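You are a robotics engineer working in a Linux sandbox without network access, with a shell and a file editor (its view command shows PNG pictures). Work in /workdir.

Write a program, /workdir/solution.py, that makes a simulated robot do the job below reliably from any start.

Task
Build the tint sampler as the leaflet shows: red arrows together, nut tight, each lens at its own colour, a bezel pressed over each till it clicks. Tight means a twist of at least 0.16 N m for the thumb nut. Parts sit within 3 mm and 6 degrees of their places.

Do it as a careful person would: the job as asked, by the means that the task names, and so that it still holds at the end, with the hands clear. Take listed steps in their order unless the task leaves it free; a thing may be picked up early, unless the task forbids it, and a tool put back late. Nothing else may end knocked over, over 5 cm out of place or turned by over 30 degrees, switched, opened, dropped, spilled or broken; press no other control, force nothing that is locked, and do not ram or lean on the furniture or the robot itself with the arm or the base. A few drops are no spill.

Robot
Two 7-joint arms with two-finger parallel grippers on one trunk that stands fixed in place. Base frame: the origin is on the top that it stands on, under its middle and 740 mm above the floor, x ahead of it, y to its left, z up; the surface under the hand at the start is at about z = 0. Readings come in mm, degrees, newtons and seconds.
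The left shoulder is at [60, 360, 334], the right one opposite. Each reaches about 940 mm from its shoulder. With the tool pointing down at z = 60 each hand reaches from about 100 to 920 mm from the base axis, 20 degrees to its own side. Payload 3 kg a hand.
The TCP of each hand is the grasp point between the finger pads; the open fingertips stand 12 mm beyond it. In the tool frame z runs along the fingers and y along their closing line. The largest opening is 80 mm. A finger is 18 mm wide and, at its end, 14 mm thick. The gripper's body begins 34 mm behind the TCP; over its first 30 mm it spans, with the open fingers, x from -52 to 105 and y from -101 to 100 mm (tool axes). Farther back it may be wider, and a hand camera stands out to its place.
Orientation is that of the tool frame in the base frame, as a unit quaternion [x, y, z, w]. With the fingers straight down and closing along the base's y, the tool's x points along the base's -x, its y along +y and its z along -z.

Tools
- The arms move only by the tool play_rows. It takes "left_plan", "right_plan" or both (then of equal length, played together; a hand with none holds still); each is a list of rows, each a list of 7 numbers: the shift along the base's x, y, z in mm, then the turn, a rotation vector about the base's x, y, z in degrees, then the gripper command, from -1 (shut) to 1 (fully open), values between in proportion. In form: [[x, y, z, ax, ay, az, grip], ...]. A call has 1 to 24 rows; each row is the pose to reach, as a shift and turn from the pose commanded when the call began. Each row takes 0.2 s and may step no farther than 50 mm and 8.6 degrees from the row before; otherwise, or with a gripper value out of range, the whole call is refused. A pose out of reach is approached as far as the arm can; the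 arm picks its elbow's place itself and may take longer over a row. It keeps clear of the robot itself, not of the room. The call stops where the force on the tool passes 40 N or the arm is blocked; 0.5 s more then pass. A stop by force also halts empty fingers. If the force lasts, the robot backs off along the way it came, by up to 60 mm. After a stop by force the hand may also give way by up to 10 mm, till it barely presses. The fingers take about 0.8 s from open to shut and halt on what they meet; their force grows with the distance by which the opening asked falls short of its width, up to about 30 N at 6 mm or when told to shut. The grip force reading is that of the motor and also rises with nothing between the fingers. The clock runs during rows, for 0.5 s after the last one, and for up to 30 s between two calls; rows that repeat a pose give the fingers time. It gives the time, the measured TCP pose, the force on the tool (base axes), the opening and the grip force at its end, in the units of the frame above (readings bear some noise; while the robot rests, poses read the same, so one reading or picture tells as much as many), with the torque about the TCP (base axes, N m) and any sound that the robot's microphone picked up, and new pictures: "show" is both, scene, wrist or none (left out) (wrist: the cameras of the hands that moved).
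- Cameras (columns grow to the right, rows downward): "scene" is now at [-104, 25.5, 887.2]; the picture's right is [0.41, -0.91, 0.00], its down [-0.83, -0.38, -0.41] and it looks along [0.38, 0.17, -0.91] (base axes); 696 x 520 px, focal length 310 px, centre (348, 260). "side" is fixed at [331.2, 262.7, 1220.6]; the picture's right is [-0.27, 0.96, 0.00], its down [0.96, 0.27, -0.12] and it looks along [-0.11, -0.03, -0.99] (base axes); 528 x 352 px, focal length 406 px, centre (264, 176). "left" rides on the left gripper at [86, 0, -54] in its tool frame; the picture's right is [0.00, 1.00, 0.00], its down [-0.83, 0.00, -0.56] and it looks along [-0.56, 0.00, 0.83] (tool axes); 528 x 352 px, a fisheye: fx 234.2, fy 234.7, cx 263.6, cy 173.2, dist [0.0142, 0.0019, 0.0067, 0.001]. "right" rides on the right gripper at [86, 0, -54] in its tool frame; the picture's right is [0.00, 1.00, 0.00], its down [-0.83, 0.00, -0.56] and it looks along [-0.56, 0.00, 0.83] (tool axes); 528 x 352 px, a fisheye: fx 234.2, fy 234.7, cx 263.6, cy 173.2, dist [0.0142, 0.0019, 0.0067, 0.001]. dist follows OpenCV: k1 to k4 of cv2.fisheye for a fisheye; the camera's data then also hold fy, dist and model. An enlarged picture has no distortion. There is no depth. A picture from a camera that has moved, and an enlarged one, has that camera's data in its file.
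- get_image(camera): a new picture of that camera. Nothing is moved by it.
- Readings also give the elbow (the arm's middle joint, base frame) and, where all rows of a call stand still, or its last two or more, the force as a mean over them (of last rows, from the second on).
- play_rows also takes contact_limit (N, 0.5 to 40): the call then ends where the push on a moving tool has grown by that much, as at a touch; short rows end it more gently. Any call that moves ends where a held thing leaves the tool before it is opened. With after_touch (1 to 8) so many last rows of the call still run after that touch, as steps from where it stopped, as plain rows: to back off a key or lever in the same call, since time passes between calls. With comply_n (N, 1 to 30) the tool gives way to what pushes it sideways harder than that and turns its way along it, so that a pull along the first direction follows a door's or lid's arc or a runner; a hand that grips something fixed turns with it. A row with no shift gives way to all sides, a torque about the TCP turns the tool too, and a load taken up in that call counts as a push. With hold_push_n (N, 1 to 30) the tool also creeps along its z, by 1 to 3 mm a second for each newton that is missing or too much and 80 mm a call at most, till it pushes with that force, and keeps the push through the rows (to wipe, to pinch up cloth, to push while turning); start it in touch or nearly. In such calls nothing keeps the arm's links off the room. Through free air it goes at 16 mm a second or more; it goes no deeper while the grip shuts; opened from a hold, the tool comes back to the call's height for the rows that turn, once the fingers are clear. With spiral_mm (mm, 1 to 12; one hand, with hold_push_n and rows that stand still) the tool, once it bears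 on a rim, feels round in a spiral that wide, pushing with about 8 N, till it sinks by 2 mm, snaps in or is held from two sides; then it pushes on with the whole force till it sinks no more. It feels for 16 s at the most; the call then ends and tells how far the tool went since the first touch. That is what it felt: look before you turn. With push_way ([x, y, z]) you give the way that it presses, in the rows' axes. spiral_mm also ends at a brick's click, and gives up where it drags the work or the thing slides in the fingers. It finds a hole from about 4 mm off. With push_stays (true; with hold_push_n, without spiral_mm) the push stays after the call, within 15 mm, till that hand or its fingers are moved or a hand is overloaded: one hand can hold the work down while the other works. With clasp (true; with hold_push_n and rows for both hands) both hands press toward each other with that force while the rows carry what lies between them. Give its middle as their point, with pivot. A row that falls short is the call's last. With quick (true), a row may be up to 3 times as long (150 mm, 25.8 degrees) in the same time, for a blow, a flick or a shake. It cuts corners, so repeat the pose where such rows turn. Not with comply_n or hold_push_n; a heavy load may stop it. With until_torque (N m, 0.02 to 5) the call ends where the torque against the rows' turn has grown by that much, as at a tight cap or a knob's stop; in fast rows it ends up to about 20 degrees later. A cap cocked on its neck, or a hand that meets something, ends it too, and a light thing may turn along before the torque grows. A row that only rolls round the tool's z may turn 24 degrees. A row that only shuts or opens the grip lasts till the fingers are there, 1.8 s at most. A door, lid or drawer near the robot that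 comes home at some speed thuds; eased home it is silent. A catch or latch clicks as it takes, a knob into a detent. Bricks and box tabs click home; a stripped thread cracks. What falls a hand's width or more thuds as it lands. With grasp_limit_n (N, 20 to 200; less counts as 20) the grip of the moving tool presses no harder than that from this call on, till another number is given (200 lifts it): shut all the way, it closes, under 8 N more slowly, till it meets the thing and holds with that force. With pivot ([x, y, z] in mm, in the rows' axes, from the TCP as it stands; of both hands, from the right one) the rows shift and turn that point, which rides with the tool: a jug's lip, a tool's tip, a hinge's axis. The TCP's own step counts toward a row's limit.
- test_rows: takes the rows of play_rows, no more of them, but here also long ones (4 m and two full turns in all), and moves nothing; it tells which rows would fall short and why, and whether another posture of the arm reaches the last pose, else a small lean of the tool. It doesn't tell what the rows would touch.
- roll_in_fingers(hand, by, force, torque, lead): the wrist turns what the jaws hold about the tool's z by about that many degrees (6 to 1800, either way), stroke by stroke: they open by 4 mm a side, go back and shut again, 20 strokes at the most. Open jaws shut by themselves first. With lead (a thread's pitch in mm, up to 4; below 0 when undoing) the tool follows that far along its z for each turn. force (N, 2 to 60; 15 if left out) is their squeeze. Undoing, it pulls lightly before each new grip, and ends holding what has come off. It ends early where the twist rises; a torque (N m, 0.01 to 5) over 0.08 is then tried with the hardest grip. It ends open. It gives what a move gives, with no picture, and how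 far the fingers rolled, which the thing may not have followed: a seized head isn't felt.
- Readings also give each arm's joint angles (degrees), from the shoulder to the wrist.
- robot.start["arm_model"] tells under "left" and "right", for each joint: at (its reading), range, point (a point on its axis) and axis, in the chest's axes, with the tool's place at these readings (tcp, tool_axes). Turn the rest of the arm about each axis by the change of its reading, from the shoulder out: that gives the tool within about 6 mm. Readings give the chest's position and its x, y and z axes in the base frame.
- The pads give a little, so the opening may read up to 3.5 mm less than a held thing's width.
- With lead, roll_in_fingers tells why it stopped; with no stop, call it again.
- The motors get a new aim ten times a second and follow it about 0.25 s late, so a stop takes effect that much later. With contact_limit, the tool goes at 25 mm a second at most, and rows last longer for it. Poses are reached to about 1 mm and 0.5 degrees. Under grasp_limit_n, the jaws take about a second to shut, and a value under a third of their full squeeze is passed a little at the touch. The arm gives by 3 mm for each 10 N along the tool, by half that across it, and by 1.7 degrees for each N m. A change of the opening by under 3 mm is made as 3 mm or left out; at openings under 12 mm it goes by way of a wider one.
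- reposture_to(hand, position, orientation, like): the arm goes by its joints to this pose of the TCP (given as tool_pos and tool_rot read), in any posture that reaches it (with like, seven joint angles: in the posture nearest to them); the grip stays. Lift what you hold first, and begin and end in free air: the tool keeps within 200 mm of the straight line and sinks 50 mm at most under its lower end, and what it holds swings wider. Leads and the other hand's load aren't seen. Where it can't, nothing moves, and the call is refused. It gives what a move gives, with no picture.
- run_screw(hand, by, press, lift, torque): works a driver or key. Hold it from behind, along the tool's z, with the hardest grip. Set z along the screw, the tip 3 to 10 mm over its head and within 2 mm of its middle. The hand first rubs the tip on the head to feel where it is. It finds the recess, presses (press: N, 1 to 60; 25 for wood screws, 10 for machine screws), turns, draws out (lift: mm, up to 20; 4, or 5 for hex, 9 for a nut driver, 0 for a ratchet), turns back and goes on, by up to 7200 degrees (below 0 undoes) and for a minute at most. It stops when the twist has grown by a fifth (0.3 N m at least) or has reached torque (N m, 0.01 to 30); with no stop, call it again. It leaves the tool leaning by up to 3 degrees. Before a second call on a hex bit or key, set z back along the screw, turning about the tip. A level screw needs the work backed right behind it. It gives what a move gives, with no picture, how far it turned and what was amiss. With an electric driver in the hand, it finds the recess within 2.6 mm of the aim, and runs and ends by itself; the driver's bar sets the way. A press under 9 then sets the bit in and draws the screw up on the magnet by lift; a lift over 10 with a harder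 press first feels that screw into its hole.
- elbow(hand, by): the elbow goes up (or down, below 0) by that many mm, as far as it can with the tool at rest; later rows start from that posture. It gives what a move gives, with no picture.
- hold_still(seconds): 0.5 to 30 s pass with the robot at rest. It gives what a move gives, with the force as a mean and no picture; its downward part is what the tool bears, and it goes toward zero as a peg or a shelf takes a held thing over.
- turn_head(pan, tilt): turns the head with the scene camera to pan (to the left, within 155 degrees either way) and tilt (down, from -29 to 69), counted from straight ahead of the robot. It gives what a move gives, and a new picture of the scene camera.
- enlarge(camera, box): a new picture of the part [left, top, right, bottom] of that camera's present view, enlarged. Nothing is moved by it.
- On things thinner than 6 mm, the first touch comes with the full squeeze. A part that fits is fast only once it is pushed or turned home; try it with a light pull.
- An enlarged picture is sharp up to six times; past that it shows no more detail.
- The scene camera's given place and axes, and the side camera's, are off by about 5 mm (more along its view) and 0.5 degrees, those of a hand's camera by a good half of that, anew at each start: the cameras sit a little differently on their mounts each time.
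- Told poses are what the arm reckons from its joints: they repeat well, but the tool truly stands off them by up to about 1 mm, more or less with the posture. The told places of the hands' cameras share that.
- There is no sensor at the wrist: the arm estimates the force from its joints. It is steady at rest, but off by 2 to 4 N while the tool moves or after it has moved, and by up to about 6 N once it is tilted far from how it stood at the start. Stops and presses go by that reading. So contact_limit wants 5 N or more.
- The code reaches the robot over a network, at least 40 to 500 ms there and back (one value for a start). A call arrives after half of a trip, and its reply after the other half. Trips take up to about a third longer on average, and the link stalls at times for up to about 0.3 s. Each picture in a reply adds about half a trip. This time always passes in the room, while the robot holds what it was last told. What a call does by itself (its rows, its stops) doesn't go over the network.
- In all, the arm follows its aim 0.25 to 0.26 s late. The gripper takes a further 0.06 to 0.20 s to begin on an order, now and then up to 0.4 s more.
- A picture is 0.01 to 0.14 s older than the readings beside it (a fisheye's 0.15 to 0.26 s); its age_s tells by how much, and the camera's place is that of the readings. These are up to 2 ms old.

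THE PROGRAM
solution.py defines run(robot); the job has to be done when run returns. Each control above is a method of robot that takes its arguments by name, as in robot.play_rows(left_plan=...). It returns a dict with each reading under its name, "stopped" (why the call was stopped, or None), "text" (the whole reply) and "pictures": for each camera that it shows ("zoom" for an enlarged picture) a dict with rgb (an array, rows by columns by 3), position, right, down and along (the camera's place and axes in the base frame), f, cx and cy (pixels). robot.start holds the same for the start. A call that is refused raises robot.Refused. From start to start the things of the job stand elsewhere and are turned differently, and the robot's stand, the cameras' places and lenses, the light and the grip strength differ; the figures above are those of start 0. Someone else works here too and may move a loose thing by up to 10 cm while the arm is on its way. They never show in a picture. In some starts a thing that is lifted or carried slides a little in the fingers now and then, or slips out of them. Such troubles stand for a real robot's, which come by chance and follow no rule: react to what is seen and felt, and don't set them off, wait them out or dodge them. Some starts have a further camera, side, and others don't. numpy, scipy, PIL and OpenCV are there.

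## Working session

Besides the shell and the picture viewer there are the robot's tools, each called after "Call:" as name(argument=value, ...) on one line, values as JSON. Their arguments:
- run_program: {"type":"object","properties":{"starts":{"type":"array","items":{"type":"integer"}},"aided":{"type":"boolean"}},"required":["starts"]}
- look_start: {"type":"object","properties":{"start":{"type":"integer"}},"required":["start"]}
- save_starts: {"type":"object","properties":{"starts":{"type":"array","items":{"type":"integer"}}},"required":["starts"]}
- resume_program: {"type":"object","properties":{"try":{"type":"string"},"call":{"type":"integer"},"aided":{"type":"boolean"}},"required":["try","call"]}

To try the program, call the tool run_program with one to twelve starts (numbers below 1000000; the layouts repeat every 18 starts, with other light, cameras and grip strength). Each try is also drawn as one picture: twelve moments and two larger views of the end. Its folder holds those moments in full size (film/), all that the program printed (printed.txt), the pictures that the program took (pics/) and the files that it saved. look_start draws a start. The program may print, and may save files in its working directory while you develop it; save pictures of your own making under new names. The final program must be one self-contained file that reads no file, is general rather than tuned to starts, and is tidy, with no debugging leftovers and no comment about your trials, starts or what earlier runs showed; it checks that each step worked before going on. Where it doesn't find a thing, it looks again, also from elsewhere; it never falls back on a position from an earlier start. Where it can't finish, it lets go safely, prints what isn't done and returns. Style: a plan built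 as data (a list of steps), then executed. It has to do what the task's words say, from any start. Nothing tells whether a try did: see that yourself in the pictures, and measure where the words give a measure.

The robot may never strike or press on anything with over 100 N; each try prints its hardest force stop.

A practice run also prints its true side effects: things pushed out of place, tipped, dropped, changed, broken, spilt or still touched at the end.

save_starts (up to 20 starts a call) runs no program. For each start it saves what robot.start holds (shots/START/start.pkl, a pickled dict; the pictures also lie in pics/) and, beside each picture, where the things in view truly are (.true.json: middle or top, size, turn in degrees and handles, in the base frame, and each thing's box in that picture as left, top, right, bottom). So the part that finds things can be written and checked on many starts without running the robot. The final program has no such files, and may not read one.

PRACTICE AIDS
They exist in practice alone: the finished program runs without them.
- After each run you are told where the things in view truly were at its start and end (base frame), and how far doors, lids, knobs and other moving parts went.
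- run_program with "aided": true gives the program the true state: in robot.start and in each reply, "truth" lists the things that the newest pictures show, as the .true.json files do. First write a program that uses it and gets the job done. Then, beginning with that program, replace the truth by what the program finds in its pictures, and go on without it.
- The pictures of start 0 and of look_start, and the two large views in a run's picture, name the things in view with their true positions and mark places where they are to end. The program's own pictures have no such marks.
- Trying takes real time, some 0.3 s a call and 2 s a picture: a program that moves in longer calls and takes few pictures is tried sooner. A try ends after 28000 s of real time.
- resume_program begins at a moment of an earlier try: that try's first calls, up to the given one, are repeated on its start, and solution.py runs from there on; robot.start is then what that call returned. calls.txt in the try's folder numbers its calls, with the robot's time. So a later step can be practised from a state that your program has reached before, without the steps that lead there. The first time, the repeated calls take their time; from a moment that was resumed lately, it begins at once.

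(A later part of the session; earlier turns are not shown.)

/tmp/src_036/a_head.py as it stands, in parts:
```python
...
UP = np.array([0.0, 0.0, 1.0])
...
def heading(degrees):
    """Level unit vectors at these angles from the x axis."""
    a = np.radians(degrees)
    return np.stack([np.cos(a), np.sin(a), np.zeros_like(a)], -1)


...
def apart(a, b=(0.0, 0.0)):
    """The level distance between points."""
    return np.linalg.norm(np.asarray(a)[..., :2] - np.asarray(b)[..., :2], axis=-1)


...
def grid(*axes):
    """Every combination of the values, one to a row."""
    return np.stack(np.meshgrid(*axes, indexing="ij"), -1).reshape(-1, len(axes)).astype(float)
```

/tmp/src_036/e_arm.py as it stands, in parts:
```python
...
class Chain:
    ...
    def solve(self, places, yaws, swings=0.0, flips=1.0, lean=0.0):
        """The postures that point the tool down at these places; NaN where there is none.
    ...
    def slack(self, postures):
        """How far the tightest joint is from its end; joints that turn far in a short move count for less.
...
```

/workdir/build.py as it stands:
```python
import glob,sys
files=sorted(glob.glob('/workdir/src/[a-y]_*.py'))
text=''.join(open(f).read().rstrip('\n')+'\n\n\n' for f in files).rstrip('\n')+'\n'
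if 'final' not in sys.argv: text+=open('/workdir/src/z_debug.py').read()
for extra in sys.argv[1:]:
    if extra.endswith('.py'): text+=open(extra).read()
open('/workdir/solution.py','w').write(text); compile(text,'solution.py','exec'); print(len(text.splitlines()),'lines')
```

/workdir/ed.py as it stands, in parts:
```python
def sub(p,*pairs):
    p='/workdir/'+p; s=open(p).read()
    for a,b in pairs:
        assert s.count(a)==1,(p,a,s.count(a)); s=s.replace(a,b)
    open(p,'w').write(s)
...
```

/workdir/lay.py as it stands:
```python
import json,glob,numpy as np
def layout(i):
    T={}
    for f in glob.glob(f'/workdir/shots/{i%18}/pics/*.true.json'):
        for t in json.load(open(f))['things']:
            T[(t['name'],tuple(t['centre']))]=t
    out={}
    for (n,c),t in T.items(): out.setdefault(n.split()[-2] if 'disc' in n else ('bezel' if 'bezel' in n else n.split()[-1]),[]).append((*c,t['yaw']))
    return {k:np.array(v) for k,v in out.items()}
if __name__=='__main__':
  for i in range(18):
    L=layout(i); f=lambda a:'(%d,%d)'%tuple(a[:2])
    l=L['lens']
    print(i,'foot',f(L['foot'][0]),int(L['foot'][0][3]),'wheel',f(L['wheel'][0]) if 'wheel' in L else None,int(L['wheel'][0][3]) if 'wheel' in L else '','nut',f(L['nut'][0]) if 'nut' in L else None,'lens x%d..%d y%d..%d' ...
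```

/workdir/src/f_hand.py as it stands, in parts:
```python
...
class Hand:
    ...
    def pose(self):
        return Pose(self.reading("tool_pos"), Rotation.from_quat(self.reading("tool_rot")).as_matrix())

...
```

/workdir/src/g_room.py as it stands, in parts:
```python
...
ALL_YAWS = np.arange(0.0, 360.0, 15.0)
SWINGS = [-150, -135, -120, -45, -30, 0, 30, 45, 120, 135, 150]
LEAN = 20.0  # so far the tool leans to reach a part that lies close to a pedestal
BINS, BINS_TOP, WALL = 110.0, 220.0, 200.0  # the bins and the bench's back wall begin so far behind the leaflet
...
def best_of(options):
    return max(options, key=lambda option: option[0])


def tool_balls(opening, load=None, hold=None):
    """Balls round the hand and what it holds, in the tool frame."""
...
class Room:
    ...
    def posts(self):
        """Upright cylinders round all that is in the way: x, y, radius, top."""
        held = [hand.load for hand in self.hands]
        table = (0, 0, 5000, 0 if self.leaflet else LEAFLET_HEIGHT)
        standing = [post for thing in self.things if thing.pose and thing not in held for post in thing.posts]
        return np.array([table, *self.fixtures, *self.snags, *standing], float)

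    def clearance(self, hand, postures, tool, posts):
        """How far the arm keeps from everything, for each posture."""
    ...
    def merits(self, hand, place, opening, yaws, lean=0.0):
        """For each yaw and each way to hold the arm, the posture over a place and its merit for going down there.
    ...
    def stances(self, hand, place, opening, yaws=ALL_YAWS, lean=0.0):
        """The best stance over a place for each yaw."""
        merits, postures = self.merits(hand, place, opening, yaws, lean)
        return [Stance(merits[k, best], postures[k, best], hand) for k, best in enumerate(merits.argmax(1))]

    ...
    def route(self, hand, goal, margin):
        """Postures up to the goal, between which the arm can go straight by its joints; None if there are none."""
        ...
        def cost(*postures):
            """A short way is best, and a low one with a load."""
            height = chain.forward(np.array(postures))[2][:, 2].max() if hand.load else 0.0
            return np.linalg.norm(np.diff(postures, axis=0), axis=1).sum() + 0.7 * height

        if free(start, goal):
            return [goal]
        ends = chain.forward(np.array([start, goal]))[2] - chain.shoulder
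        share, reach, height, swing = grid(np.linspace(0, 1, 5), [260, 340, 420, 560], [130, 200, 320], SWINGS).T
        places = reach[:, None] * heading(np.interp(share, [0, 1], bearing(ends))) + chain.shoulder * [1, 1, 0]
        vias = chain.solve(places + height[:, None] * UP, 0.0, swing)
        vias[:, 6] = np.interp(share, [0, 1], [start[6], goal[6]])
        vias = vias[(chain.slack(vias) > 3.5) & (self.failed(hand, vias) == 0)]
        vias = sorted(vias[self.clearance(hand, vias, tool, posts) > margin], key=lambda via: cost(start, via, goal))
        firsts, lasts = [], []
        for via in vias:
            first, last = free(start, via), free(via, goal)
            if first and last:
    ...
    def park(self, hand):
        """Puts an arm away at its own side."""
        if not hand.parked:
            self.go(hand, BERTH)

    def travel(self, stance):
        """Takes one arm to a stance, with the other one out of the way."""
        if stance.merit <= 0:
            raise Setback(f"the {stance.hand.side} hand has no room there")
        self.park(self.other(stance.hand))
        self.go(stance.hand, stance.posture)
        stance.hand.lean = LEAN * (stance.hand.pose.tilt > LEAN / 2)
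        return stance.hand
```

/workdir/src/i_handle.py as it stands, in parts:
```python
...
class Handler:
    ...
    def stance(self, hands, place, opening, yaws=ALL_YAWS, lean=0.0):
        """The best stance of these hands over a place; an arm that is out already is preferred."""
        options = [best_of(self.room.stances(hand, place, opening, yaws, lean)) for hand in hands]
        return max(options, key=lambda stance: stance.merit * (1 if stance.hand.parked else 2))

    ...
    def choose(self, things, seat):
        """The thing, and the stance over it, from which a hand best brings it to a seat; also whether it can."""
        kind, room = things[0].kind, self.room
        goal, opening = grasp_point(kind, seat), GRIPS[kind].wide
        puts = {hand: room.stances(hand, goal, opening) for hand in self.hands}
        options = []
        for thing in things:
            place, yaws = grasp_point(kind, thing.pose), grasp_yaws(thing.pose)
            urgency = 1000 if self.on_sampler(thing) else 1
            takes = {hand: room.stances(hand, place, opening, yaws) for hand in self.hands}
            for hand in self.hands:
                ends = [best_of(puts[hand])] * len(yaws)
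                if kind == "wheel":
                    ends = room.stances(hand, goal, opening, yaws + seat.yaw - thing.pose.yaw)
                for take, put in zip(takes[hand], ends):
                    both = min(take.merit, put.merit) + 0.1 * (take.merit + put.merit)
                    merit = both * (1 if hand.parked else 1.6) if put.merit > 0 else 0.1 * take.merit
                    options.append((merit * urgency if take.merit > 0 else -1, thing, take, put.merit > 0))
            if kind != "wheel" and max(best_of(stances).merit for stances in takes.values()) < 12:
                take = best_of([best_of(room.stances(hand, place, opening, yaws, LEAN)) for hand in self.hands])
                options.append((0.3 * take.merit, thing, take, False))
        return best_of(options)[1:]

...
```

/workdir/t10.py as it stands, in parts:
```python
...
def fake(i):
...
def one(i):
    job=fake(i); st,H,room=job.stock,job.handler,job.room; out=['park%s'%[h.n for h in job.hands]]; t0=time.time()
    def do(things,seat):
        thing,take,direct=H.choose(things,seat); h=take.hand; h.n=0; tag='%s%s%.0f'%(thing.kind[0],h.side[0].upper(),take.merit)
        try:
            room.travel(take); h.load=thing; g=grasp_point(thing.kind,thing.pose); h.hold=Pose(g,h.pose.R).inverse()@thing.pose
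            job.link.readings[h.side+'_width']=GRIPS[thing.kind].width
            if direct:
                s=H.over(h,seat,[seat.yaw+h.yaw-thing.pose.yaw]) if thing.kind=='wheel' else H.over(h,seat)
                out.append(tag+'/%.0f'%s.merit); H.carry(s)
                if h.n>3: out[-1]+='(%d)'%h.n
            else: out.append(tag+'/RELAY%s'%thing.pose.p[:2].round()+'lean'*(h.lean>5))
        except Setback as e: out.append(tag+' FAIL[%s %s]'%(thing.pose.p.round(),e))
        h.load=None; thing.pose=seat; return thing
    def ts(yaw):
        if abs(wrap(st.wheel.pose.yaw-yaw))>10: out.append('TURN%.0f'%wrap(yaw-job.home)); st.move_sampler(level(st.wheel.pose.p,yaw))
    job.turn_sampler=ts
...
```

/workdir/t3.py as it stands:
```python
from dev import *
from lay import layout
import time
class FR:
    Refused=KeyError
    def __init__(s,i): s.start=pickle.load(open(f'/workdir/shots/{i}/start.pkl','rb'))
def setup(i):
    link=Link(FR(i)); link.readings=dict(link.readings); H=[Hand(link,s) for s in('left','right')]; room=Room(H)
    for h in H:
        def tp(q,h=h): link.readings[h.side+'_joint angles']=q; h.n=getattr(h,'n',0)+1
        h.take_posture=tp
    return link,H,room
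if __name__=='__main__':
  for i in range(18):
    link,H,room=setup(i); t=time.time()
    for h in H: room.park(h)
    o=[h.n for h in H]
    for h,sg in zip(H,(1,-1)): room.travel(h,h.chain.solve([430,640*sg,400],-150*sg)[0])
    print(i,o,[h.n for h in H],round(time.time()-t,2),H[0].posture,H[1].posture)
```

```bash
cd /workdir; cat > t25.py <<'EOF'
exec(open('t10.py').read().split("if __name__")[0])
job=fake(9); room=job.room; room.things=[]
import itertools
def best(place,lean,yaws=ALL_YAWS):
    return max(best_of(room.stances(h,place,65,yaws,lean)).merit for h in job.hands)
S=job.hands[1].chain.shoulder*[1,1,0]
for r in (130,140,150,165,180,200):
  for lean in (0,10,15,20):
    print(r,'lean %2d'%lean,' '.join('%4.0f'%max(best(S+r*heading(b)+14.3*UP,lean),-9) for b in range(-135,136,15)))
print(list(range(-135,136,15)))
EOF
python t25.py
```

```text
130 lean  0   -9   -9   -9   -9   -9   -9   -9   -9   -9   -9   -9   -9   -9   -9   -9   -9   -9   -9   -9
130 lean 10   -9   -9   -9   -9   -9   -9   -9   -9   -9   -9   -9   -9   -9   -8   -8   -9   -9   -9   -9
130 lean 15   -9   -9   -7   -7   -7   -7   -7   -7   -7   -4   -4   -4   -4   -4   -4   -4   -7   -9   -9
130 lean 20   -9   -4    3    3    3    3    3    3    3   17   17   17   17   17   17   17   15   -4   -9
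140 lean  0   -9   -9   -9   -9   -9   -9   -9   -9   -9   -9   -9   -9   -8   -9   -9   -9   -9   -9   -9
140 lean 10   -9   -9   -9   -9   -9   -9   -9   -9   -9   -9   17   17   17   17   17   -7   -9   -9   -9
140 lean 15   -9   -1    8   10   10   10   10   10   10   22   22   22   22   22   22   22    8   -1   -9
140 lean 20   -9    6   11   11   11   11   11   11   11   25   25   25   25   25   25   25   23   18   -9
150 lean  0   -9   -9   -9   -9   -9   -9   -9   -9   -9   -9   -9   -8   16   -8   -9   -9   -9   -9   -9
150 lean 10   -9   -9   -9   -9   -9   -9   -9   -9   -9   -2   25   25   25   25   24   18   -9   -9   -9
150 lean 15   -9   11   12   13   13   13   13   13   13   26   26   26   26   26   26   25   22   10   -9
150 lean 20   -9   -7   -7   -7   -7   -7   -7   -7   -7   27   28   28   28   28   28   26   25   18   -7
165 lean  0   -9   -9   -9   -9   -9   -9   -9   -9   -9   -9   -9   24   26   24   -9   -9   -9   -9   -9
165 lean 10   -4   16   17   18   18   18   18   18   18   24   29   29   29   29   29   25   18   15   -4
165 lean 15    4   15   17   17   17   17   17   17   17   28   30   30   30   30   30   28   25   17    5
165 lean 20   -9   -9   -9   -9   -9   -9   -9   -9   17   30   30   30   30   30   30   29   23   -2    7
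180 lean  0   -9   -9   -9   -9   -9   -9   -9   -9   -9   -9   21   28   30   28   21   -9   -9   -9   -9
180 lean 10   13   19   20   20   20   20   20   20   20   26   30   30   30   30   30   29   24   18   13
180 lean 15   13   17   17   17   17   17   17   17   17   30   30   30   30   30   30   29   24   -5   13
180 lean 20   -4   -2   -2   -2   -2   -2   -2   -2   23   30   30   30   30   30   30   28   24   -4   10
200 lean  0   -9   17   17   17   17   17   17   17   17   17   28   30   30   30   28   23   -5   16   -9
200 lean 10   19   19   19   19   19   19   19   19   19   29   30   30   30   30   30   27   23   16   18
200 lean 15   17   17   17   17   17   17   17   17   19   30   30   30   30   30   30   26   23   -6   13
200 lean 20   -3    7    8    8    8    8    8    8   26   30   30   30   30   30   30   26   20   -6   13
[-135, -120, -105, -90, -75, -60, -45, -30, -15, 0, 15, 30, 45, 60, 75, 90, 105, 120, 135]
```

```bash
cd /workdir; cat ed.py; python - <<'EOF'
from ed import *
sub('src/g_room.py',
("LEAN = 20.0  # so far the tool leans to reach a part that lies close to a pedestal","LEANS = (15, 20)  # so far the tool may lean to reach a part that lies close to a pedestal"),
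("stance.hand.lean = LEAN * (stance.hand.pose.tilt > LEAN / 2)","stance.hand.lean = min((0, *LEANS), key=lambda lean: abs(lean - stance.hand.pose.tilt))"),
("        share, reach, height, swing = grid(np.linspace(0, 1, 5), [260, 340, 420, 560], [130, 200, 320], SWINGS).T\n",
 "        reaches = [min(*apart(ends), 230), 260, 340, 420, 560]\n        share, reach, height, swing = grid(np.linspace(0, 1, 5), reaches, [130, 200, 320], SWINGS).T\n"))
sub('src/i_handle.py',
("take = best_of([best_of(room.stances(hand, place, opening, yaws, LEAN)) for hand in self.hands])",
 "take = best_of([best_of(room.stances(hand, place, opening, yaws, lean))\n                                for hand in self.hands for lean in LEANS])"))
EOF
timeout 560 python t10.py 0 8 9 10 17
```

```text
def sub(p,*pairs):
    p='/workdir/'+p; s=open(p).read()
    for a,b in pairs:
        assert s.count(a)==1,(p,a,s.count(a)); s=s.replace(a,b)
    open(p,'w').write(s)
def cut(p,start,end,new):
    p='/workdir/'+p; s=open(p).read(); a=s.index(start); b=s.index(end,a+1) if end else len(s)
    open(p,'w').write(s[:a]+new+s[b:])
0 8s park[3, 3] visit30 wL21/22(4) nL31/22(4) sw18:270 sw23:255 lR18/28(4) bR32/26(4) TURN-180 bL30/15(5) bR24/RELAY[ 74. 219.]lean TURN0
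8 9s park[3, 3] visit30 sw14:300 sw19:270 lR24/27(4) TURN-180 lR17/29(4) lR26/29(4) TURN0 bR29/26(4) TURN-180 bL30/17(4) bL16 FAIL[[-32. 162.   0.] there is no clear route for the left arm] TURN0
9 5s park[3, 2] visit30 wL30/30(4) sw23:255 sw20:285 TURN-180 lR14/RELAY[ 174. -458.]lean lR22/16(4) TURN0 bR31/17(4) bR31/11 TURN-180 bR32/12(4) bR29/17(4) bR17/11 TURN0 bR10/RELAY[  -1. -491.]lean
10 8s park[3, 3] visit30 nL29/20(4) sw17:300 sw23:255 lL26/20(4) lL26/16(4) bR19/25(5) bR28/RELAY[135. 227.]lean bR27/RELAY[588.  12.]lean
17 7s park[3, 3] visit30 sw24:270 sw24:270 lL26/17(4) lL26/29(4) bL29/14(4) bR25/26(4) bL30/RELAY[ 247. -370.]lean bL30/RELAY[ 114. -211.]lean
```

```bash
cd /workdir; cat > t26.py <<'EOF'
exec(open('t10.py').read().split("if __name__")[0])
job=fake(8); room=job.room; st=job.stock; H=job.handler; L=job.hands[0]
place=np.array([-32,162,14.3])
for lean in (0,15,20):
  for h in job.hands:
    m,P=room.merits(h,place,65,ALL_YAWS,lean)
    for k in np.argwhere(m>0): 
        q=P[tuple(k)]
        room.park(h); job.link.readings[h.side+'_width']=80.
        r=room.route(h,q,25.) or room.route(h,q,10.)
        print(h.side,lean,ALL_YAWS[k[0]],'m %.1f'%m[tuple(k)],q.round(),r and len(r), 'clear',room.clearance(h,q[None],tool_balls(80),room.posts()))
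EOF
python t26.py
```

```text
left 0 0.0 m 9.4 [ 48.  16.  81. 163. 132. -21.  -5.] None clear [10.19]
left 0 0.0 m 7.3 [ 56.  12.  70. 160. 145. -19. -20.] None clear [2.28]
left 0 15.0 m 11.5 [ 48.  16.  81. 163. 132. -21.  10.] None clear [10.14]
left 0 15.0 m 7.3 [ 56.  12.  70. 160. 145. -19.  -5.] None clear [2.28]
left 0 30.0 m 9.2 [ 48.  16.  81. 163. 132. -21.  25.] None clear [20.96]
left 0 30.0 m 7.3 [ 56.  12.  70. 160. 145. -19.  10.] None clear [2.28]
left 0 45.0 m 13.8 [ 48.  16.  81. 163. 132. -21.  40.] None clear [27.71]
left 0 45.0 m 7.3 [ 56.  12.  70. 160. 145. -19.  25.] None clear [2.28]
left 0 60.0 m 13.8 [ 48.  16.  81. 163. 132. -21.  55.] None clear [17.08]
left 0 60.0 m 7.3 [ 56.  12.  70. 160. 145. -19.  40.] None clear [2.28]
left 0 75.0 m 7.7 [ 48.  16.  81. 163. 132. -21.  70.] None clear [5.11]
left 0 75.0 m 7.3 [ 56.  12.  70. 160. 145. -19.  55.] None clear [2.28]
left 0 90.0 m 5.8 [ 48.  16.  81. 163. 132. -21.  85.] None clear [4.17]
left 0 90.0 m 7.3 [ 56.  12.  70. 160. 145. -19.  70.] None clear [2.28]
left 0 120.0 m 7.3 [ 56.  12.  70. 160. 145. -19. 100.] None clear [2.28]
left 0 165.0 m 11.3 [  48.   16.   81.  163.  132.  -21. -200.] None clear [9.27]
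left 0 180.0 m 8.6 [  48.   16.   81.  163.  132.  -21. -185.] None clear [10.1]
left 0 180.0 m 3.7 [  56.   12.   70.  160.  145.  -19. -200.] None clear [2.28]
left 0 195.0 m 11.3 [  48.   16.   81.  163.  132.  -21. -170.] None clear [8.94]
left 0 195.0 m 7.3 [  56.   12.   70.  160.  145.  -19. -185.] None clear [2.28]
left 0 210.0 m 11.3 [  48.   16.   81.  163.  132.  -21. -155.] None clear [17.88]
left 0 210.0 m 7.3 [  56.   12.   70.  160.  145.  -19. -170.] None clear [2.28]
left 0 225.0 m 14.2 [  48.   16.   81.  163.  132.  -21. -140.] None clear [18.41]
left 0 225.0 m 7.3 [  56.   12.   70.  160.  145.  -19. -155.] None clear [2.28]
left 0 240.0 m 11.9 [  48.   16.   81.  163.  132.  -21. -125.] None clear [10.65]
left 0 240.0 m 7.3 [  56.   12.   70.  160.  145.  -19. -140.] None clear [2.28]
left 0 255.0 m 8.8 [  48.   16.   81.  163.  132.  -21. -110.] None clear [7.1]
left 0 255.0 m 7.3 [  56.   12.   70.  160.  145.  -19. -125.] None clear [2.28]
left 0 270.0 m 5.5 [ 48.  16.  81. 163. 132. -21. -95.] None clear [4.49]
left 0 270.0 m 7.3 [  56.   12.   70.  160.  145.  -19. -110.] None clear [2.28]
left 0 285.0 m 12.0 [ 48.  16.  81. 163. 132. -21. -80.] None clear [11.59]
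left 0 285.0 m 7.3 [ 56.  12.  70. 160. 145. -19. -95.] None clear [2.28]
left 0 300.0 m 16.3 [ 48.  16.  81. 163. 132. -21. -65.] None clear [25.65]
left 0 300.0 m 7.3 [ 56.  12.  70. 160. 145. -19. -80.] None clear [2.28]
left 0 315.0 m 13.0 [ 48.  16.  81. 163. 132. -21. -50.] None clear [16.35]
left 0 315.0 m 7.3 [ 56.  12.  70. 160. 145. -19. -65.] None clear [2.28]
left 0 330.0 m 12.4 [ 48.  16.  81. 163. 132. -21. -35.] None clear [12.42]
left 0 330.0 m 7.3 [ 56.  12.  70. 160. 145. -19. -50.] None clear [2.28]
left 0 345.0 m 11.4 [ 48.  16.  81. 163. 132. -21. -20.] None clear [8.55]
left 0 345.0 m 7.3 [ 56.  12.  70. 160. 145. -19. -35.] None clear [2.28]
left 15 0.0 m 11.0 [111.  14.  26. 155. 144. -28.  -9.] None clear [10.9]
left 15 180.0 m 11.7 [  43.    8.   41.  165. -138.  -14.   42.] 3 clear [8.35]
left 15 300.0 m 9.0 [ 26.  -9. 120. 166. 140. -11. -53.] None clear [10.41]
left 15 315.0 m 8.2 [  25.  -21.   97.  161. -155.  -15. -125.] None clear [7.72]
left 15 315.0 m 9.0 [  28.  -24.   91.  163. -144.  -15. -140.] None clear [9.23]
left 15 330.0 m 1.4 [  23.  -27.   97.  160. -143.  -20. -125.] None clear [4.39]
right 15 180.0 m 12.0 [ 20.  74.  76. 126. -74.  58. -42.] 3 clear [1.98]
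left 20 180.0 m 10.6 [  28.   14.   50.  165. -140.  -14.   38.] 3 clear [5.83]
left 20 315.0 m 2.5 [  31.  -26.   98.  161. -155.  -15. -120.] None clear [7.67]
left 20 315.0 m 2.6 [  33.  -29.   92.  163. -143.  -16. -134.] None clear [7.69]
right 20 180.0 m 14.8 [ 29.  50.  62. 130. -44.  34. -59.] 3 clear [1.71]
right 20 180.0 m 12.0 [ 17.  78.  76. 126. -74.  57. -44.] 3 clear [5.75]
```

```bash
cd /workdir; cat > t26.py <<'EOF'
exec(open('t10.py').read().split("if __name__")[0])
job=fake(8); room=job.room; st=job.stock; H=job.handler; h=job.hands[0]
place=np.array([-32,162,14.3]); S=h.chain.shoulder*[1,1,0]
tool=tool_balls(80); posts=room.posts()
for sw in (120,150,-120,-150,0,45):
  for z in (90,200):
    for r in (200,218,240,260):
        bs=np.arange(-120,-50,10.)
        o=[]
        for b in bs:
            q=h.chain.solve(S+r*heading(b)+z*UP,ALL_YAWS,sw); c=np.nan_to_num(room.clearance(h,q,tool,posts),nan=-99); s=h.chain.slack(q)
            o.append('%4.0f/%-3.0f'%(c.max(),s.max()))
        print(sw,z,r,' '.join(o))
EOF
python t26.py 2>/dev/null
```

```text
120 90 200   34/-2    18/-2    -9/-2    -5/-2    16/-2    34/-2    34/-2 
120 90 218   36/5      5/5    -27/5    -21/5      6/5     42/5     55/5  
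120 90 240   43/9    -10/9    -49/9    -42/9     -2/9     32/9     56/9  
120 90 260   35/7    -20/7    -69/7    -53/7    -15/7     21/7     56/7  
120 200 200   32/-18   18/-18   -9/-18   -5/-18   28/-18   32/-18   32/-18
120 200 218   42/-19    5/-19  -27/-19  -18/-19   20/-19   49/-19   49/-19
120 200 240   45/-20  -10/-20  -49/-20  -33/-20    8/-20   39/-20   70/-20
120 200 260   36/-21  -20/-21  -68/-21  -41/-21   -0/-21   33/-21   77/-21
150 90 200   12/3    -19/3    -15/3      6/3     19/3     40/3     45/3  
150 90 218    3/4    -36/4    -32/4    -11/4      4/4     32/4     56/4  
150 90 240   -6/4    -56/4    -53/4    -31/4    -13/4     26/4     56/4  
150 90 260  -10/4    -70/4    -63/4    -47/4    -26/4     24/4     56/4  
150 200 200   12/-7   -19/-7   -15/-7     7/-7    20/-7    51/-7    50/-7 
150 200 218    3/-7   -36/-7   -30/-7    -8/-7     8/-7    46/-7    63/-7 
150 200 240   -6/-8   -55/-8   -46/-8   -29/-8    -3/-8    44/-8    79/-8 
150 200 260  -10/-8   -70/-8   -63/-8   -46/-8    -9/-8    44/-8    94/-8 
-120 90 200  -11/-2    -3/-3    21/-2    34/-2    34/-2    34/-2    34/-2 
-120 90 218  -27/-2   -21/-3     7/-1    36/1     44/3     55/5     55/5  
-120 90 240  -46/-3   -43/-2    -8/0     44/2     52/4     56/6     56/8  
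-120 90 260  -61/-3   -53/-1   -17/1     32/3     52/5     53/7     56/7  
-120 200 200  -11/-18   -1/-18   33/-18   33/-18   33/-18   33/-18   33/-18
-120 200 218  -27/-19  -18/-19   23/-19   39/-19   49/-19   49/-19   49/-19
-120 200 240  -47/-20  -37/-20   12/-20   49/-20   56/-20   70/-20   70/-20
-120 200 260  -61/-21  -53/-21    4/-21   42/-21   51/-21   64/-21   90/-21
-150 90 200   -1/-2   -22/-0   -13/2     15/3     45/3     45/3     45/3  
-150 90 218  -17/-1   -39/1    -31/3      5/4     44/4     56/4     56/4  
-150 90 240  -35/1    -60/3    -52/4     -4/4     52/4     56/4     56/4  
-150 90 260  -49/2    -78/4    -53/5     -7/5     52/5     53/5     56/5  
-150 200 200   -1/-7   -22/-7   -10/-7    30/-7    51/-7    51/-7    51/-7 
-150 200 218  -17/-7   -39/-7   -24/-7    23/-7    63/-7    63/-7    63/-7 
-150 200 240  -35/-8   -60/-8   -38/-8    17/-8    56/-8    79/-8    79/-8 
-150 200 260  -49/-8   -78/-8   -47/-8    15/-8    68/-8    77/-8    94/-8 
0 90 200  -36/-38  -36/-38  -36/-38  -36/-38  -36/-38  -36/-38  -36/-38
0 90 218  -18/-32  -18/-32  -18/-32  -18/-32  -18/-32  -18/-32  -18/-32
0 90 240    4/-24    4/-24    4/-24    4/-24    4/-24    4/-24    4/-24
0 90 260   23/-17   19/-17   23/-17   23/-17   23/-17   23/-17   23/-17
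0 200 200   23/-32   23/-32   23/-32   23/-32   23/-32   23/-32   23/-32
0 200 218   30/-27   30/-27   30/-27   30/-27   30/-27   30/-27   30/-27
0 200 240   41/-20   39/-20   40/-20   41/-20   41/-20   41/-20   41/-20
0 200 260   37/-13   19/-13   23/-13   42/-13   54/-13   54/-13   54/-13
45 90 200  -38/-37  -38/-37  -38/-37  -38/-37  -38/-37  -38/-37  -38/-37
45 90 218  -20/-31  -20/-31  -20/-31  -20/-31  -20/-31  -20/-31  -20/-31
45 90 240   -4/-24   -4/-24   -4/-24   -4/-24   -4/-24   -4/-24   -4/-24
45 90 260   10/-18   10/-18   10/-18   10/-18   10/-18   10/-18   10/-18
45 200 200  -12/-30  -12/-30  -12/-30  -12/-30  -12/-30  -12/-30  -12/-30
45 200 218   -1/-24   -1/-24   -1/-24   -1/-24   -1/-24   -1/-24   -1/-24
45 200 240   14/-17   14/-17   14/-17   14/-17   14/-17   14/-17   14/-17
45 200 260   28/-11   19/-11   23/-11   28/-11   28/-11   28/-11   28/-11
```

```bash
cd /workdir; python - <<'EOF'
from ed import *
sub('t10.py',("    def do(things,seat):\n","    def do(things,seat,tries=0):\n"),
("        except Setback as e: out.append(tag+' FAIL[%s %s]'%(thing.pose.p.round(),e))\n",
 "        except Setback as e:\n            out.append(tag+' FAIL[%s %s]'%(thing.pose.p.round(),e))\n            if tries<8: h.load=None; return do(things,seat,tries+1)\n"))
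EOF
timeout 560 python t10.py 8; python build.py
```

```text
8 9s park[3, 3] visit30 sw14:300 sw19:270 lR24/27(4) TURN-180 lR17/29(4) lR26/29(4) TURN0 bR29/26(4) TURN-180 bL30/17(4) bL16 FAIL[[-32. 162.   0.] there is no clear route for the left arm] bR15/RELAY[-32. 162.]lean TURN0
1764 lines
```

Call:
run_program(starts=[72,78,80,81,82,89])

```text
start 72: the program ran to its end; ended at 939 s after 569 calls; force stops 0; side effects: none; picture: runs/038_start72/film.png
truly, at the start (base frame, mm): sampler foot middle [290.0, 230.0, 29.0], turned -90.0 degrees; lens wheel middle [211.0, 591.0, 12.0], turned 141.0 degrees; tinted lens disc middle [246.0, -30.0, 23.0], turned -88.0 degrees; tinted lens disc middle [180.0, -105.0, 23.0], turned -90.0 degrees; tinted lens disc middle [253.0, -179.0, 23.0], turned -91.0 degrees; tinted lens disc middle [174.0, 32.0, 23.0], turned -85.0 degrees; tinted lens disc middle [180.0, -182.0, 23.0], turned -93.0 degrees; tinted lens disc middle [253.0, -105.0, 23.0], turned -90.0 degrees; tinted lens disc middle [185.0, -39.0, 23.0], turned -85.0 degrees; tinted lens disc middle [247.0, 42.0, 23.0], turned -94.0 degrees; thumb nut middle [442.0, 387.0, 8.0], turned 170.0 degrees; bezel ring middle [74.0, 219.0, 5.0], turned 114.0 degrees; bezel ring middle [424.0, -31.0, 5.0], turned -93.0 degrees; bezel ring middle [103.0, 67.0, 5.0], turned 49.0 degrees; bezel ring middle [399.0, -243.0, 5.0], turned 168.0 degrees; bezel ring middle [417.0, -120.0, 5.0], turned 24.0 degrees
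truly, at the end (base frame, mm): sampler foot middle [288.0, 227.0, 29.0], turned -89.0 degrees; lens wheel middle [288.0, 228.0, 34.0], turned -90.0 degrees; tinted lens disc middle [257.0, 154.0, 29.0], turned -102.0 degrees; tinted lens disc middle [214.0, 197.0, 29.0], turned -149.0 degrees; tinted lens disc middle [319.0, 153.0, 29.0], turned -60.0 degrees; tinted lens disc middle [362.0, 197.0, 29.0], turned -129.0 degrees; tinted lens disc middle [362.0, 258.0, 29.0], turned 178.0 degrees; tinted lens disc middle [319.0, 301.0, 29.0], turned -14.0 degrees; tinted lens disc middle [258.0, 302.0, 29.0], turned -84.0 degrees; tinted lens disc middle [214.0, 259.0, 29.0], turned 161.0 degrees; thumb nut middle [288.0, 227.0, 54.0], turned -63.0 degrees; bezel ring middle [362.0, 258.0, 31.0], turned 28.0 degrees; bezel ring middle [318.0, 153.0, 31.0], turned -91.0 degrees; bezel ring middle [258.0, 302.0, 31.0], turned -146.0 degrees; bezel ring middle [214.0, 197.0, 31.0], turned 2.0 degrees; bezel ring middle [257.0, 154.0, 31.0], turned 27.0 degrees
press a bezel over the green lens: reposture_to was refused: it found no way there; nothing moved
The tint sampler is built.

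start 78: the program ran to its end; ended at 955 s after 572 calls; force stops 1, the hardest at 40 N; side effects: none; picture: runs/038_start78/film.png
truly, at the start (base frame, mm): sampler foot middle [340.0, 180.0, 29.0], turned -90.0 degrees; lens wheel middle [342.0, 540.0, 12.0], turned 104.0 degrees; tinted lens disc middle [307.0, -87.0, 23.0], turned -86.0 degrees; tinted lens disc middle [231.0, -148.0, 23.0], turned -94.0 degrees; tinted lens disc middle [300.0, -225.0, 23.0], turned -90.0 degrees; tinted lens disc middle [231.0, -17.0, 23.0], turned -96.0 degrees; tinted lens disc middle [231.0, -226.0, 23.0], turned -94.0 degrees; tinted lens disc middle [295.0, -152.0, 23.0], turned -89.0 degrees; tinted lens disc middle [230.0, -85.0, 23.0], turned -90.0 degrees; tinted lens disc middle [295.0, -18.0, 23.0], turned -98.0 degrees; thumb nut middle [518.0, 292.0, 8.0], turned 105.0 degrees; bezel ring middle [541.0, -62.0, 5.0], turned -129.0 degrees; bezel ring middle [386.0, -87.0, 5.0], turned -90.0 degrees; bezel ring middle [457.0, -246.0, 5.0], turned -69.0 degrees; bezel ring middle [347.0, -302.0, 5.0], turned -107.0 degrees; bezel ring middle [427.0, -1.0, 5.0], turned 142.0 degrees
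truly, at the end (base frame, mm): sampler foot middle [339.0, 180.0, 29.0], turned -90.0 degrees; lens wheel middle [339.0, 181.0, 34.0], turned -90.0 degrees; tinted lens disc middle [265.0, 150.0, 29.0], turned -159.0 degrees; tinted lens disc middle [308.0, 107.0, 29.0], turned -109.0 degrees; tinted lens disc middle [369.0, 107.0, 29.0], turned -69.0 degrees; tinted lens disc middle [413.0, 150.0, 29.0], turned 131.0 degrees; tinted lens disc middle [413.0, 211.0, 29.0], turned 33.0 degrees; tinted lens disc middle [369.0, 255.0, 29.0], turned -12.0 degrees; tinted lens disc middle [308.0, 254.0, 29.0], turned -134.0 degrees; tinted lens disc middle [265.0, 211.0, 29.0], turned -126.0 degrees; thumb nut middle [339.0, 180.0, 54.0], turned 162.0 degrees; bezel ring middle [308.0, 255.0, 31.0], turned -178.0 degrees; bezel ring middle [413.0, 150.0, 31.0], turned -58.0 degrees; bezel ring middle [265.0, 150.0, 31.0], turned 64.0 degrees; bezel ring middle [308.0, 107.0, 31.0], turned -90.0 degrees; bezel ring middle [370.0, 107.0, 31.0], turned -151.0 degrees
The tint sampler is built.

start 80: the program ran to its end; ended at 1235 s after 620 calls; force stops 0; side effects: none; picture: runs/038_start80/film.png
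truly, at the start (base frame, mm): sampler foot middle [248.0, 257.0, 29.0], turned -91.0 degrees; lens wheel middle [178.0, 681.0, 12.0], turned 8.0 degrees; tinted lens disc middle [205.0, 8.0, 23.0], turned -95.0 degrees; tinted lens disc middle [140.0, -62.0, 23.0], turned -96.0 degrees; tinted lens disc middle [200.0, -125.0, 23.0], turned -90.0 degrees; tinted lens disc middle [124.0, 76.0, 23.0], turned -86.0 degrees; tinted lens disc middle [126.0, -123.0, 23.0], turned -90.0 degrees; tinted lens disc middle [205.0, -61.0, 23.0], turned -85.0 degrees; tinted lens disc middle [130.0, 15.0, 23.0], turned -90.0 degrees; tinted lens disc middle [196.0, 79.0, 23.0], turned -99.0 degrees; thumb nut middle [274.0, 473.0, 8.0], turned 99.0 degrees; bezel ring middle [423.0, 54.0, 5.0], turned -24.0 degrees; bezel ring middle [254.0, -19.0, 5.0], turned 93.0 degrees; bezel ring middle [-32.0, 162.0, 5.0], turned -119.0 degrees; bezel ring middle [288.0, -110.0, 5.0], turned -87.0 degrees; bezel ring middle [334.0, -31.0, 5.0], turned -77.0 degrees
truly, at the end (base frame, mm): sampler foot middle [246.0, 251.0, 29.0], turned -81.0 degrees; lens wheel middle [246.0, 251.0, 34.0], turned -84.0 degrees; tinted lens disc middle [176.0, 213.0, 29.0], turned -73.0 degrees; tinted lens disc middle [223.0, 175.0, 29.0], turned 15.0 degrees; tinted lens disc middle [284.0, 181.0, 29.0], turned 128.0 degrees; tinted lens disc middle [322.0, 229.0, 29.0], turned 178.0 degrees; tinted lens disc middle [316.0, 290.0, 29.0], turned -2.0 degrees; tinted lens disc middle [269.0, 328.0, 29.0], turned 78.0 degrees; tinted lens disc middle [208.0, 322.0, 29.0], turned -4.0 degrees; tinted lens disc middle [169.0, 274.0, 29.0], turned 64.0 degrees; thumb nut middle [246.0, 251.0, 54.0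], turned 167.0 degrees; bezel ring middle [284.0, 181.0, 31.0], turned -20.0 degrees; bezel ring middle [207.0, 322.0, 31.0], turned -20.0 degrees; bezel ring middle [316.0, 290.0, 31.0], turned 32.0 degrees; bezel ring middle [223.0, 175.0, 31.0], turned 70.0 degrees; bezel ring middle [322.0, 229.0, 31.0], turned -50.0 degrees
seat the brown lens: the brown lens leans
seat the brown lens: the brown lens leans
press a bezel over the pink lens: the wheel is not where it was
press a bezel over the blue lens: the right hand stopped: stopped in row 2 (right hand): the arm was blocked (arm near the robot's body); the commanded pose is now the measured one
press a bezel over the green lens: there is no clear route for the left arm
The tint sampler is built.

start 81: the program ran to its end; ended at 1085 s after 743 calls; force stops 0; side effects: none; picture: runs/038_start81/film.png
truly, at the start (base frame, mm): sampler foot middle [290.0, -270.0, 29.0], turned -90.0 degrees; lens wheel middle [286.0, 71.0, 12.0], turned 87.0 degrees; tinted lens disc middle [253.0, -534.0, 23.0], turned -92.0 degrees; tinted lens disc middle [186.0, -600.0, 23.0], turned -83.0 degrees; tinted lens disc middle [250.0, -675.0, 23.0], turned -90.0 degrees; tinted lens disc middle [174.0, -458.0, 23.0], turned -91.0 degrees; tinted lens disc middle [180.0, -675.0, 23.0], turned -90.0 degrees; tinted lens disc middle [250.0, -605.0, 23.0], turned -90.0 degrees; tinted lens disc middle [184.0, -541.0, 23.0], turned -87.0 degrees; tinted lens disc middle [245.0, -465.0, 23.0], turned -97.0 degrees; thumb nut middle [482.0, -105.0, 8.0], turned 17.0 degrees; bezel ring middle [-1.0, -491.0, 5.0], turned -45.0 degrees; bezel ring middle [487.0, -507.0, 5.0], turned 173.0 degrees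; bezel ring middle [42.0, -707.0, 5.0], turned 94.0 degrees; bezel ring middle [327.0, -476.0, 5.0], turned -61.0 degrees; bezel ring middle [411.0, -476.0, 5.0], turned -93.0 degrees
truly, at the end (base frame, mm): sampler foot middle [292.0, -269.0, 29.0], turned -90.0 degrees; lens wheel middle [292.0, -269.0, 34.0], turned -89.0 degrees; tinted lens disc middle [219.0, -302.0, 29.0], turned 24.0 degrees; tinted lens disc middle [263.0, -344.0, 29.0], turned -6.0 degrees; tinted lens disc middle [325.0, -342.0, 29.0], turned 122.0 degrees; tinted lens disc middle [367.0, -298.0, 29.0], turned -90.0 degrees; tinted lens disc middle [365.0, -237.0, 29.0], turned 85.0 degrees; tinted lens disc middle [321.0, -195.0, 29.0], turned 166.0 degrees; tinted lens disc middle [260.0, -196.0, 29.0], turned 110.0 degrees; tinted lens disc middle [217.0, -241.0, 29.0], turned -113.0 degrees; thumb nut middle [292.0, -269.0, 54.0], turned 89.0 degrees; bezel ring middle [-1.0, -491.0, 5.0], turned -45.0 degrees; bezel ring middle [219.0, -302.0, 31.0], turned 120.0 degrees; bezel ring middle [259.0, -196.0, 31.0], turned -85.0 degrees; bezel ring middle [321.0, -195.0, 31.0], turned 120.0 degrees; bezel ring middle [324.0, -342.0, 31.0], turned 122.0 degrees
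seat the pink lens: the right arm did not reach its posture: stopped (right hand): the arm was blocked (arm near the robot's body); the commanded pose is now the measured one
press a bezel over the orange lens: the bezel did not click
press a bezel over the green lens: the right hand fell short of its goal
press a bezel over the green lens: the right hand fell short of its goal
press a bezel over the green lens: the right hand fell short of its goal
press a bezel over the green lens: the right hand fell short of its goal
press a bezel over the green lens: the right hand fell short of its goal
press a bezel over the green lens: the right hand fell short of its goal
press a bezel over the green lens: the right hand fell short of its goal
press a bezel over the green lens: the right hand fell short of its goal
press a bezel over the green lens: the right hand fell short of its goal
press a bezel over the green lens: the right hand fell short of its goal
press a bezel over the green lens: the right hand fell short of its goal
press a bezel over the green lens: the right hand fell short of its goal
Not done: press a bezel over the green lens; leave the sampler facing as it did

start 82: the program ran to its end; ended at 1082 s after 550 calls; force stops 0; side effects: none; picture: runs/038_start82/film.png
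truly, at the start (base frame, mm): sampler foot middle [340.0, 280.0, 29.0], turned -90.0 degrees; lens wheel middle [240.0, 628.0, 12.0], turned -55.0 degrees; tinted lens disc middle [295.0, 24.0, 23.0], turned -97.0 degrees; tinted lens disc middle [237.0, -48.0, 23.0], turned -101.0 degrees; tinted lens disc middle [299.0, -125.0, 23.0], turned -88.0 degrees; tinted lens disc middle [230.0, 85.0, 23.0], turned -90.0 degrees; tinted lens disc middle [238.0, -132.0, 23.0], turned -87.0 degrees; tinted lens disc middle [300.0, -55.0, 23.0], turned -90.0 degrees; tinted lens disc middle [228.0, 12.0, 23.0], turned -95.0 degrees; tinted lens disc middle [304.0, 86.0, 23.0], turned -92.0 degrees; thumb nut middle [476.0, 473.0, 8.0], turned -85.0 degrees; bezel ring middle [135.0, 227.0, 5.0], turned 136.0 degrees; bezel ring middle [165.0, -84.0, 5.0], turned 100.0 degrees; bezel ring middle [535.0, -81.0, 5.0], turned 104.0 degrees; bezel ring middle [428.0, 25.0, 5.0], turned 16.0 degrees; bezel ring middle [368.0, -97.0, 5.0], turned 12.0 degrees
truly, at the end (base frame, mm): sampler foot middle [340.0, 280.0, 29.0], turned -90.0 degrees; lens wheel middle [340.0, 279.0, 34.0], turned -89.0 degrees; tinted lens disc middle [266.0, 248.0, 29.0], turned -156.0 degrees; tinted lens disc middle [310.0, 205.0, 29.0], turned -25.0 degrees; tinted lens disc middle [371.0, 206.0, 29.0], turned 123.0 degrees; tinted lens disc middle [414.0, 250.0, 29.0], turned -135.0 degrees; tinted lens disc middle [413.0, 311.0, 29.0], turned -166.0 degrees; tinted lens disc middle [369.0, 353.0, 29.0], turned -15.0 degrees; tinted lens disc middle [308.0, 353.0, 29.0], turned -75.0 degrees; tinted lens disc middle [266.0, 309.0, 29.0], turned 164.0 degrees; thumb nut middle [340.0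, 280.0, 54.0], turned -146.0 degrees; bezel ring middle [369.0, 354.0, 31.0], turned -149.0 degrees; bezel ring middle [308.0, 353.0, 31.0], turned -30.0 degrees; bezel ring middle [414.0, 250.0, 31.0], turned 149.0 degrees; bezel ring middle [371.0, 206.0, 31.0], turned -30.0 degrees; bezel ring middle [266.0, 248.0, 31.0], turned 149.0 degrees
The tint sampler is built.

start 89: the program ran to its end; ended at 1219 s after 595 calls; force stops 0; side effects: none; picture: runs/038_start89/film.png
truly, at the start (base frame, mm): sampler foot middle [361.0, 164.0, 29.0], turned -91.0 degrees; lens wheel middle [269.0, 512.0, 12.0], turned 108.0 degrees; tinted lens disc middle [295.0, -87.0, 23.0], turned -91.0 degrees; tinted lens disc middle [230.0, -155.0, 23.0], turned -90.0 degrees; tinted lens disc middle [297.0, -222.0, 23.0], turned -90.0 degrees; tinted lens disc middle [227.0, -18.0, 23.0], turned -81.0 degrees; tinted lens disc middle [232.0, -229.0, 23.0], turned -96.0 degrees; tinted lens disc middle [300.0, -155.0, 23.0], turned -90.0 degrees; tinted lens disc middle [230.0, -85.0, 23.0], turned -90.0 degrees; tinted lens disc middle [295.0, -11.0, 23.0], turned -96.0 degrees; thumb nut middle [452.0, 325.0, 8.0], turned -92.0 degrees; bezel ring middle [114.0, -211.0, 5.0], turned 159.0 degrees; bezel ring middle [355.0, -291.0, 5.0], turned -108.0 degrees; bezel ring middle [141.0, -33.0, 5.0], turned -22.0 degrees; bezel ring middle [247.0, -370.0, 5.0], turned 65.0 degrees; bezel ring middle [414.0, -81.0, 5.0], turned -70.0 degrees
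truly, at the end (base frame, mm): sampler foot middle [360.0, 164.0, 29.0], turned -91.0 degrees; lens wheel middle [361.0, 164.0, 34.0], turned -91.0 degrees; tinted lens disc middle [286.0, 135.0, 29.0], turned -151.0 degrees; tinted lens disc middle [329.0, 91.0, 29.0], turned -105.0 degrees; tinted lens disc middle [390.0, 90.0, 29.0], turned -59.0 degrees; tinted lens disc middle [434.0, 132.0, 29.0], turned 145.0 degrees; tinted lens disc middle [435.0, 194.0, 29.0], turned -4.0 degrees; tinted lens disc middle [393.0, 237.0, 29.0], turned -106.0 degrees; tinted lens disc middle [331.0, 238.0, 29.0], turned -151.0 degrees; tinted lens disc middle [288.0, 196.0, 29.0], turned 160.0 degrees; thumb nut middle [360.0, 164.0, 54.0], turned -102.0 degrees; bezel ring middle [435.0, 194.0, 31.0], turned 58.0 degrees; bezel ring middle [329.0, 91.0, 31.0], turned -91.0 degrees; bezel ring middle [331.0, 239.0, 31.0], turned -34.0 degrees; bezel ring middle [393.0, 238.0, 31.0], turned 58.0 degrees; bezel ring middle [434.0, 133.0, 31.0], turned -119.0 degrees
The tint sampler is built.
```

```bash
cd /workdir; grep -n "SETBACK\|REFUSED\|LEG\|   ! .*stopped" runs/038_start81/trace.txt | grep -v "contact\|push" | cut -c1-220 | head -60
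```

```text
13:  45.0    REFUSED reposture_to was refused: it found no way there; nothing moved call 35
14:  47.9    REFUSED reposture_to was refused: it found no way there; nothing moved call 36
25:  79.7    REFUSED reposture_to was refused: it found no way there; nothing moved call 57
26:  82.7    REFUSED reposture_to was refused: it found no way there; nothing moved call 58
45: 156.8    ! call 93 play_rows stopped in row 9 (right hand): the torque grew by the amount asked; the commanded pose is now the measured one None
83: 256.6    ! call 156 play_rows stopped in row 3 (right hand): the torque grew by the amount asked; the commanded pose is now the measured one None
109: 294.5    ! call 191 play_rows stopped in row 7 (right hand): the torque grew by the amount asked; the commanded pose is now the measured one None
134: 338.2    REFUSED reposture_to was refused: it found no way there; nothing moved call 227
135: 338.2    REFUSED reposture_to was refused: it found no way there; nothing moved call 227
136: 344.8    REFUSED reposture_to was refused: it found no way there; nothing moved call 230
137: 347.2    REFUSED reposture_to was refused: it found no way there; nothing moved call 231
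139: 353.7    ! call 235 play_rows stopped in row 7 (right hand): the force on the tool changed by as much as was asked; the commanded pose now lies on the row's line, as far along as the tool got None
153: 394.7    REFUSED reposture_to was refused: it found no way there; nothing moved call 261
154: 397.3    REFUSED reposture_to was refused: it found no way there; nothing moved call 262
181: 475.4    REFUSED reposture_to was refused: it found no way there; nothing moved call 310
182: 475.4    REFUSED reposture_to was refused: it found no way there; nothing moved call 310
192: 496.5    ! call 322 reposture_to stopped (right hand): the arm was blocked (arm near the robot's body); the commanded pose is now the measured one None
193: 496.5    SETBACK the right arm did not reach its posture: stopped (right hand): the arm was blocked (arm near the robot's body); the commanded pose is now the measured one call 322
194: 496.5    LEG right [18.0, -2.0, 3.0, 169.0, 2.0, 12.0, -145.0] [33.0, 11.0, -74.0, 162.0, -145.0, -18.0, -29.0] None
245: 647.0    REFUSED reposture_to was refused: it found no way there; nothing moved call 413
246: 649.6    REFUSED reposture_to was refused: it found no way there; nothing moved call 414
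259: 679.0    REFUSED reposture_to was refused: it found no way there; nothing moved call 433
260: 681.5    REFUSED reposture_to was refused: it found no way there; nothing moved call 434
265: 693.1    ! call 440 play_rows stopped in row 21 (right hand): the force on the tool changed by as much as was asked; the commanded pose now lies on the row's line, as far along as the tool got None
273: 719.7    SETBACK the bezel did not click call 465
274: 719.7    REFUSED reposture_to was refused: it found no way there; nothing moved call 465
275: 719.7    REFUSED reposture_to was refused: it found no way there; nothing moved call 465
279: 741.6    REFUSED reposture_to was refused: it found no way there; nothing moved call 480
280: 744.3    REFUSED reposture_to was refused: it found no way there; nothing moved call 481
293: 775.7    REFUSED reposture_to was refused: it found no way there; nothing moved call 502
294: 778.9    REFUSED reposture_to was refused: it found no way there; nothing moved call 503
295: 778.9    REFUSED reposture_to was refused: it found no way there; nothing moved call 503
300: 792.0    ! call 511 play_rows stopped in row 18 (right hand): the force on the tool changed by as much as was asked; the commanded pose now lies on the row's line, as far along as the tool got None
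330: 880.7    REFUSED reposture_to was refused: it found no way there; nothing moved call 563
331: 883.4    REFUSED reposture_to was refused: it found no way there; nothing moved call 564
344: 919.3    REFUSED reposture_to was refused: it found no way there; nothing moved call 585
345: 922.6    REFUSED reposture_to was refused: it found no way there; nothing moved call 586
350: 934.0    ! call 592 play_rows stopped in row 21 (right hand): the force on the tool changed by as much as was asked; the commanded pose now lies on the row's line, as far along as the tool got None
380:1015.3    SETBACK the right hand fell short of its goal call 642
383:1021.2    SETBACK the right hand fell short of its goal call 649
386:1027.8    SETBACK the right hand fell short of its goal call 656
389:1033.0    SETBACK the right hand fell short of its goal call 662
392:1037.9    SETBACK the right hand fell short of its goal call 668
395:1044.1    SETBACK the right hand fell short of its goal call 675
398:1050.7    SETBACK the right hand fell short of its goal call 682
401:1055.9    SETBACK the right hand fell short of its goal call 688
404:1062.0    SETBACK the right hand fell short of its goal call 695
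407:1067.3    SETBACK the right hand fell short of its goal call 701
410:1072.6    SETBACK the right hand fell short of its goal call 707
413:1077.9    SETBACK the right hand fell short of its goal call 713
```

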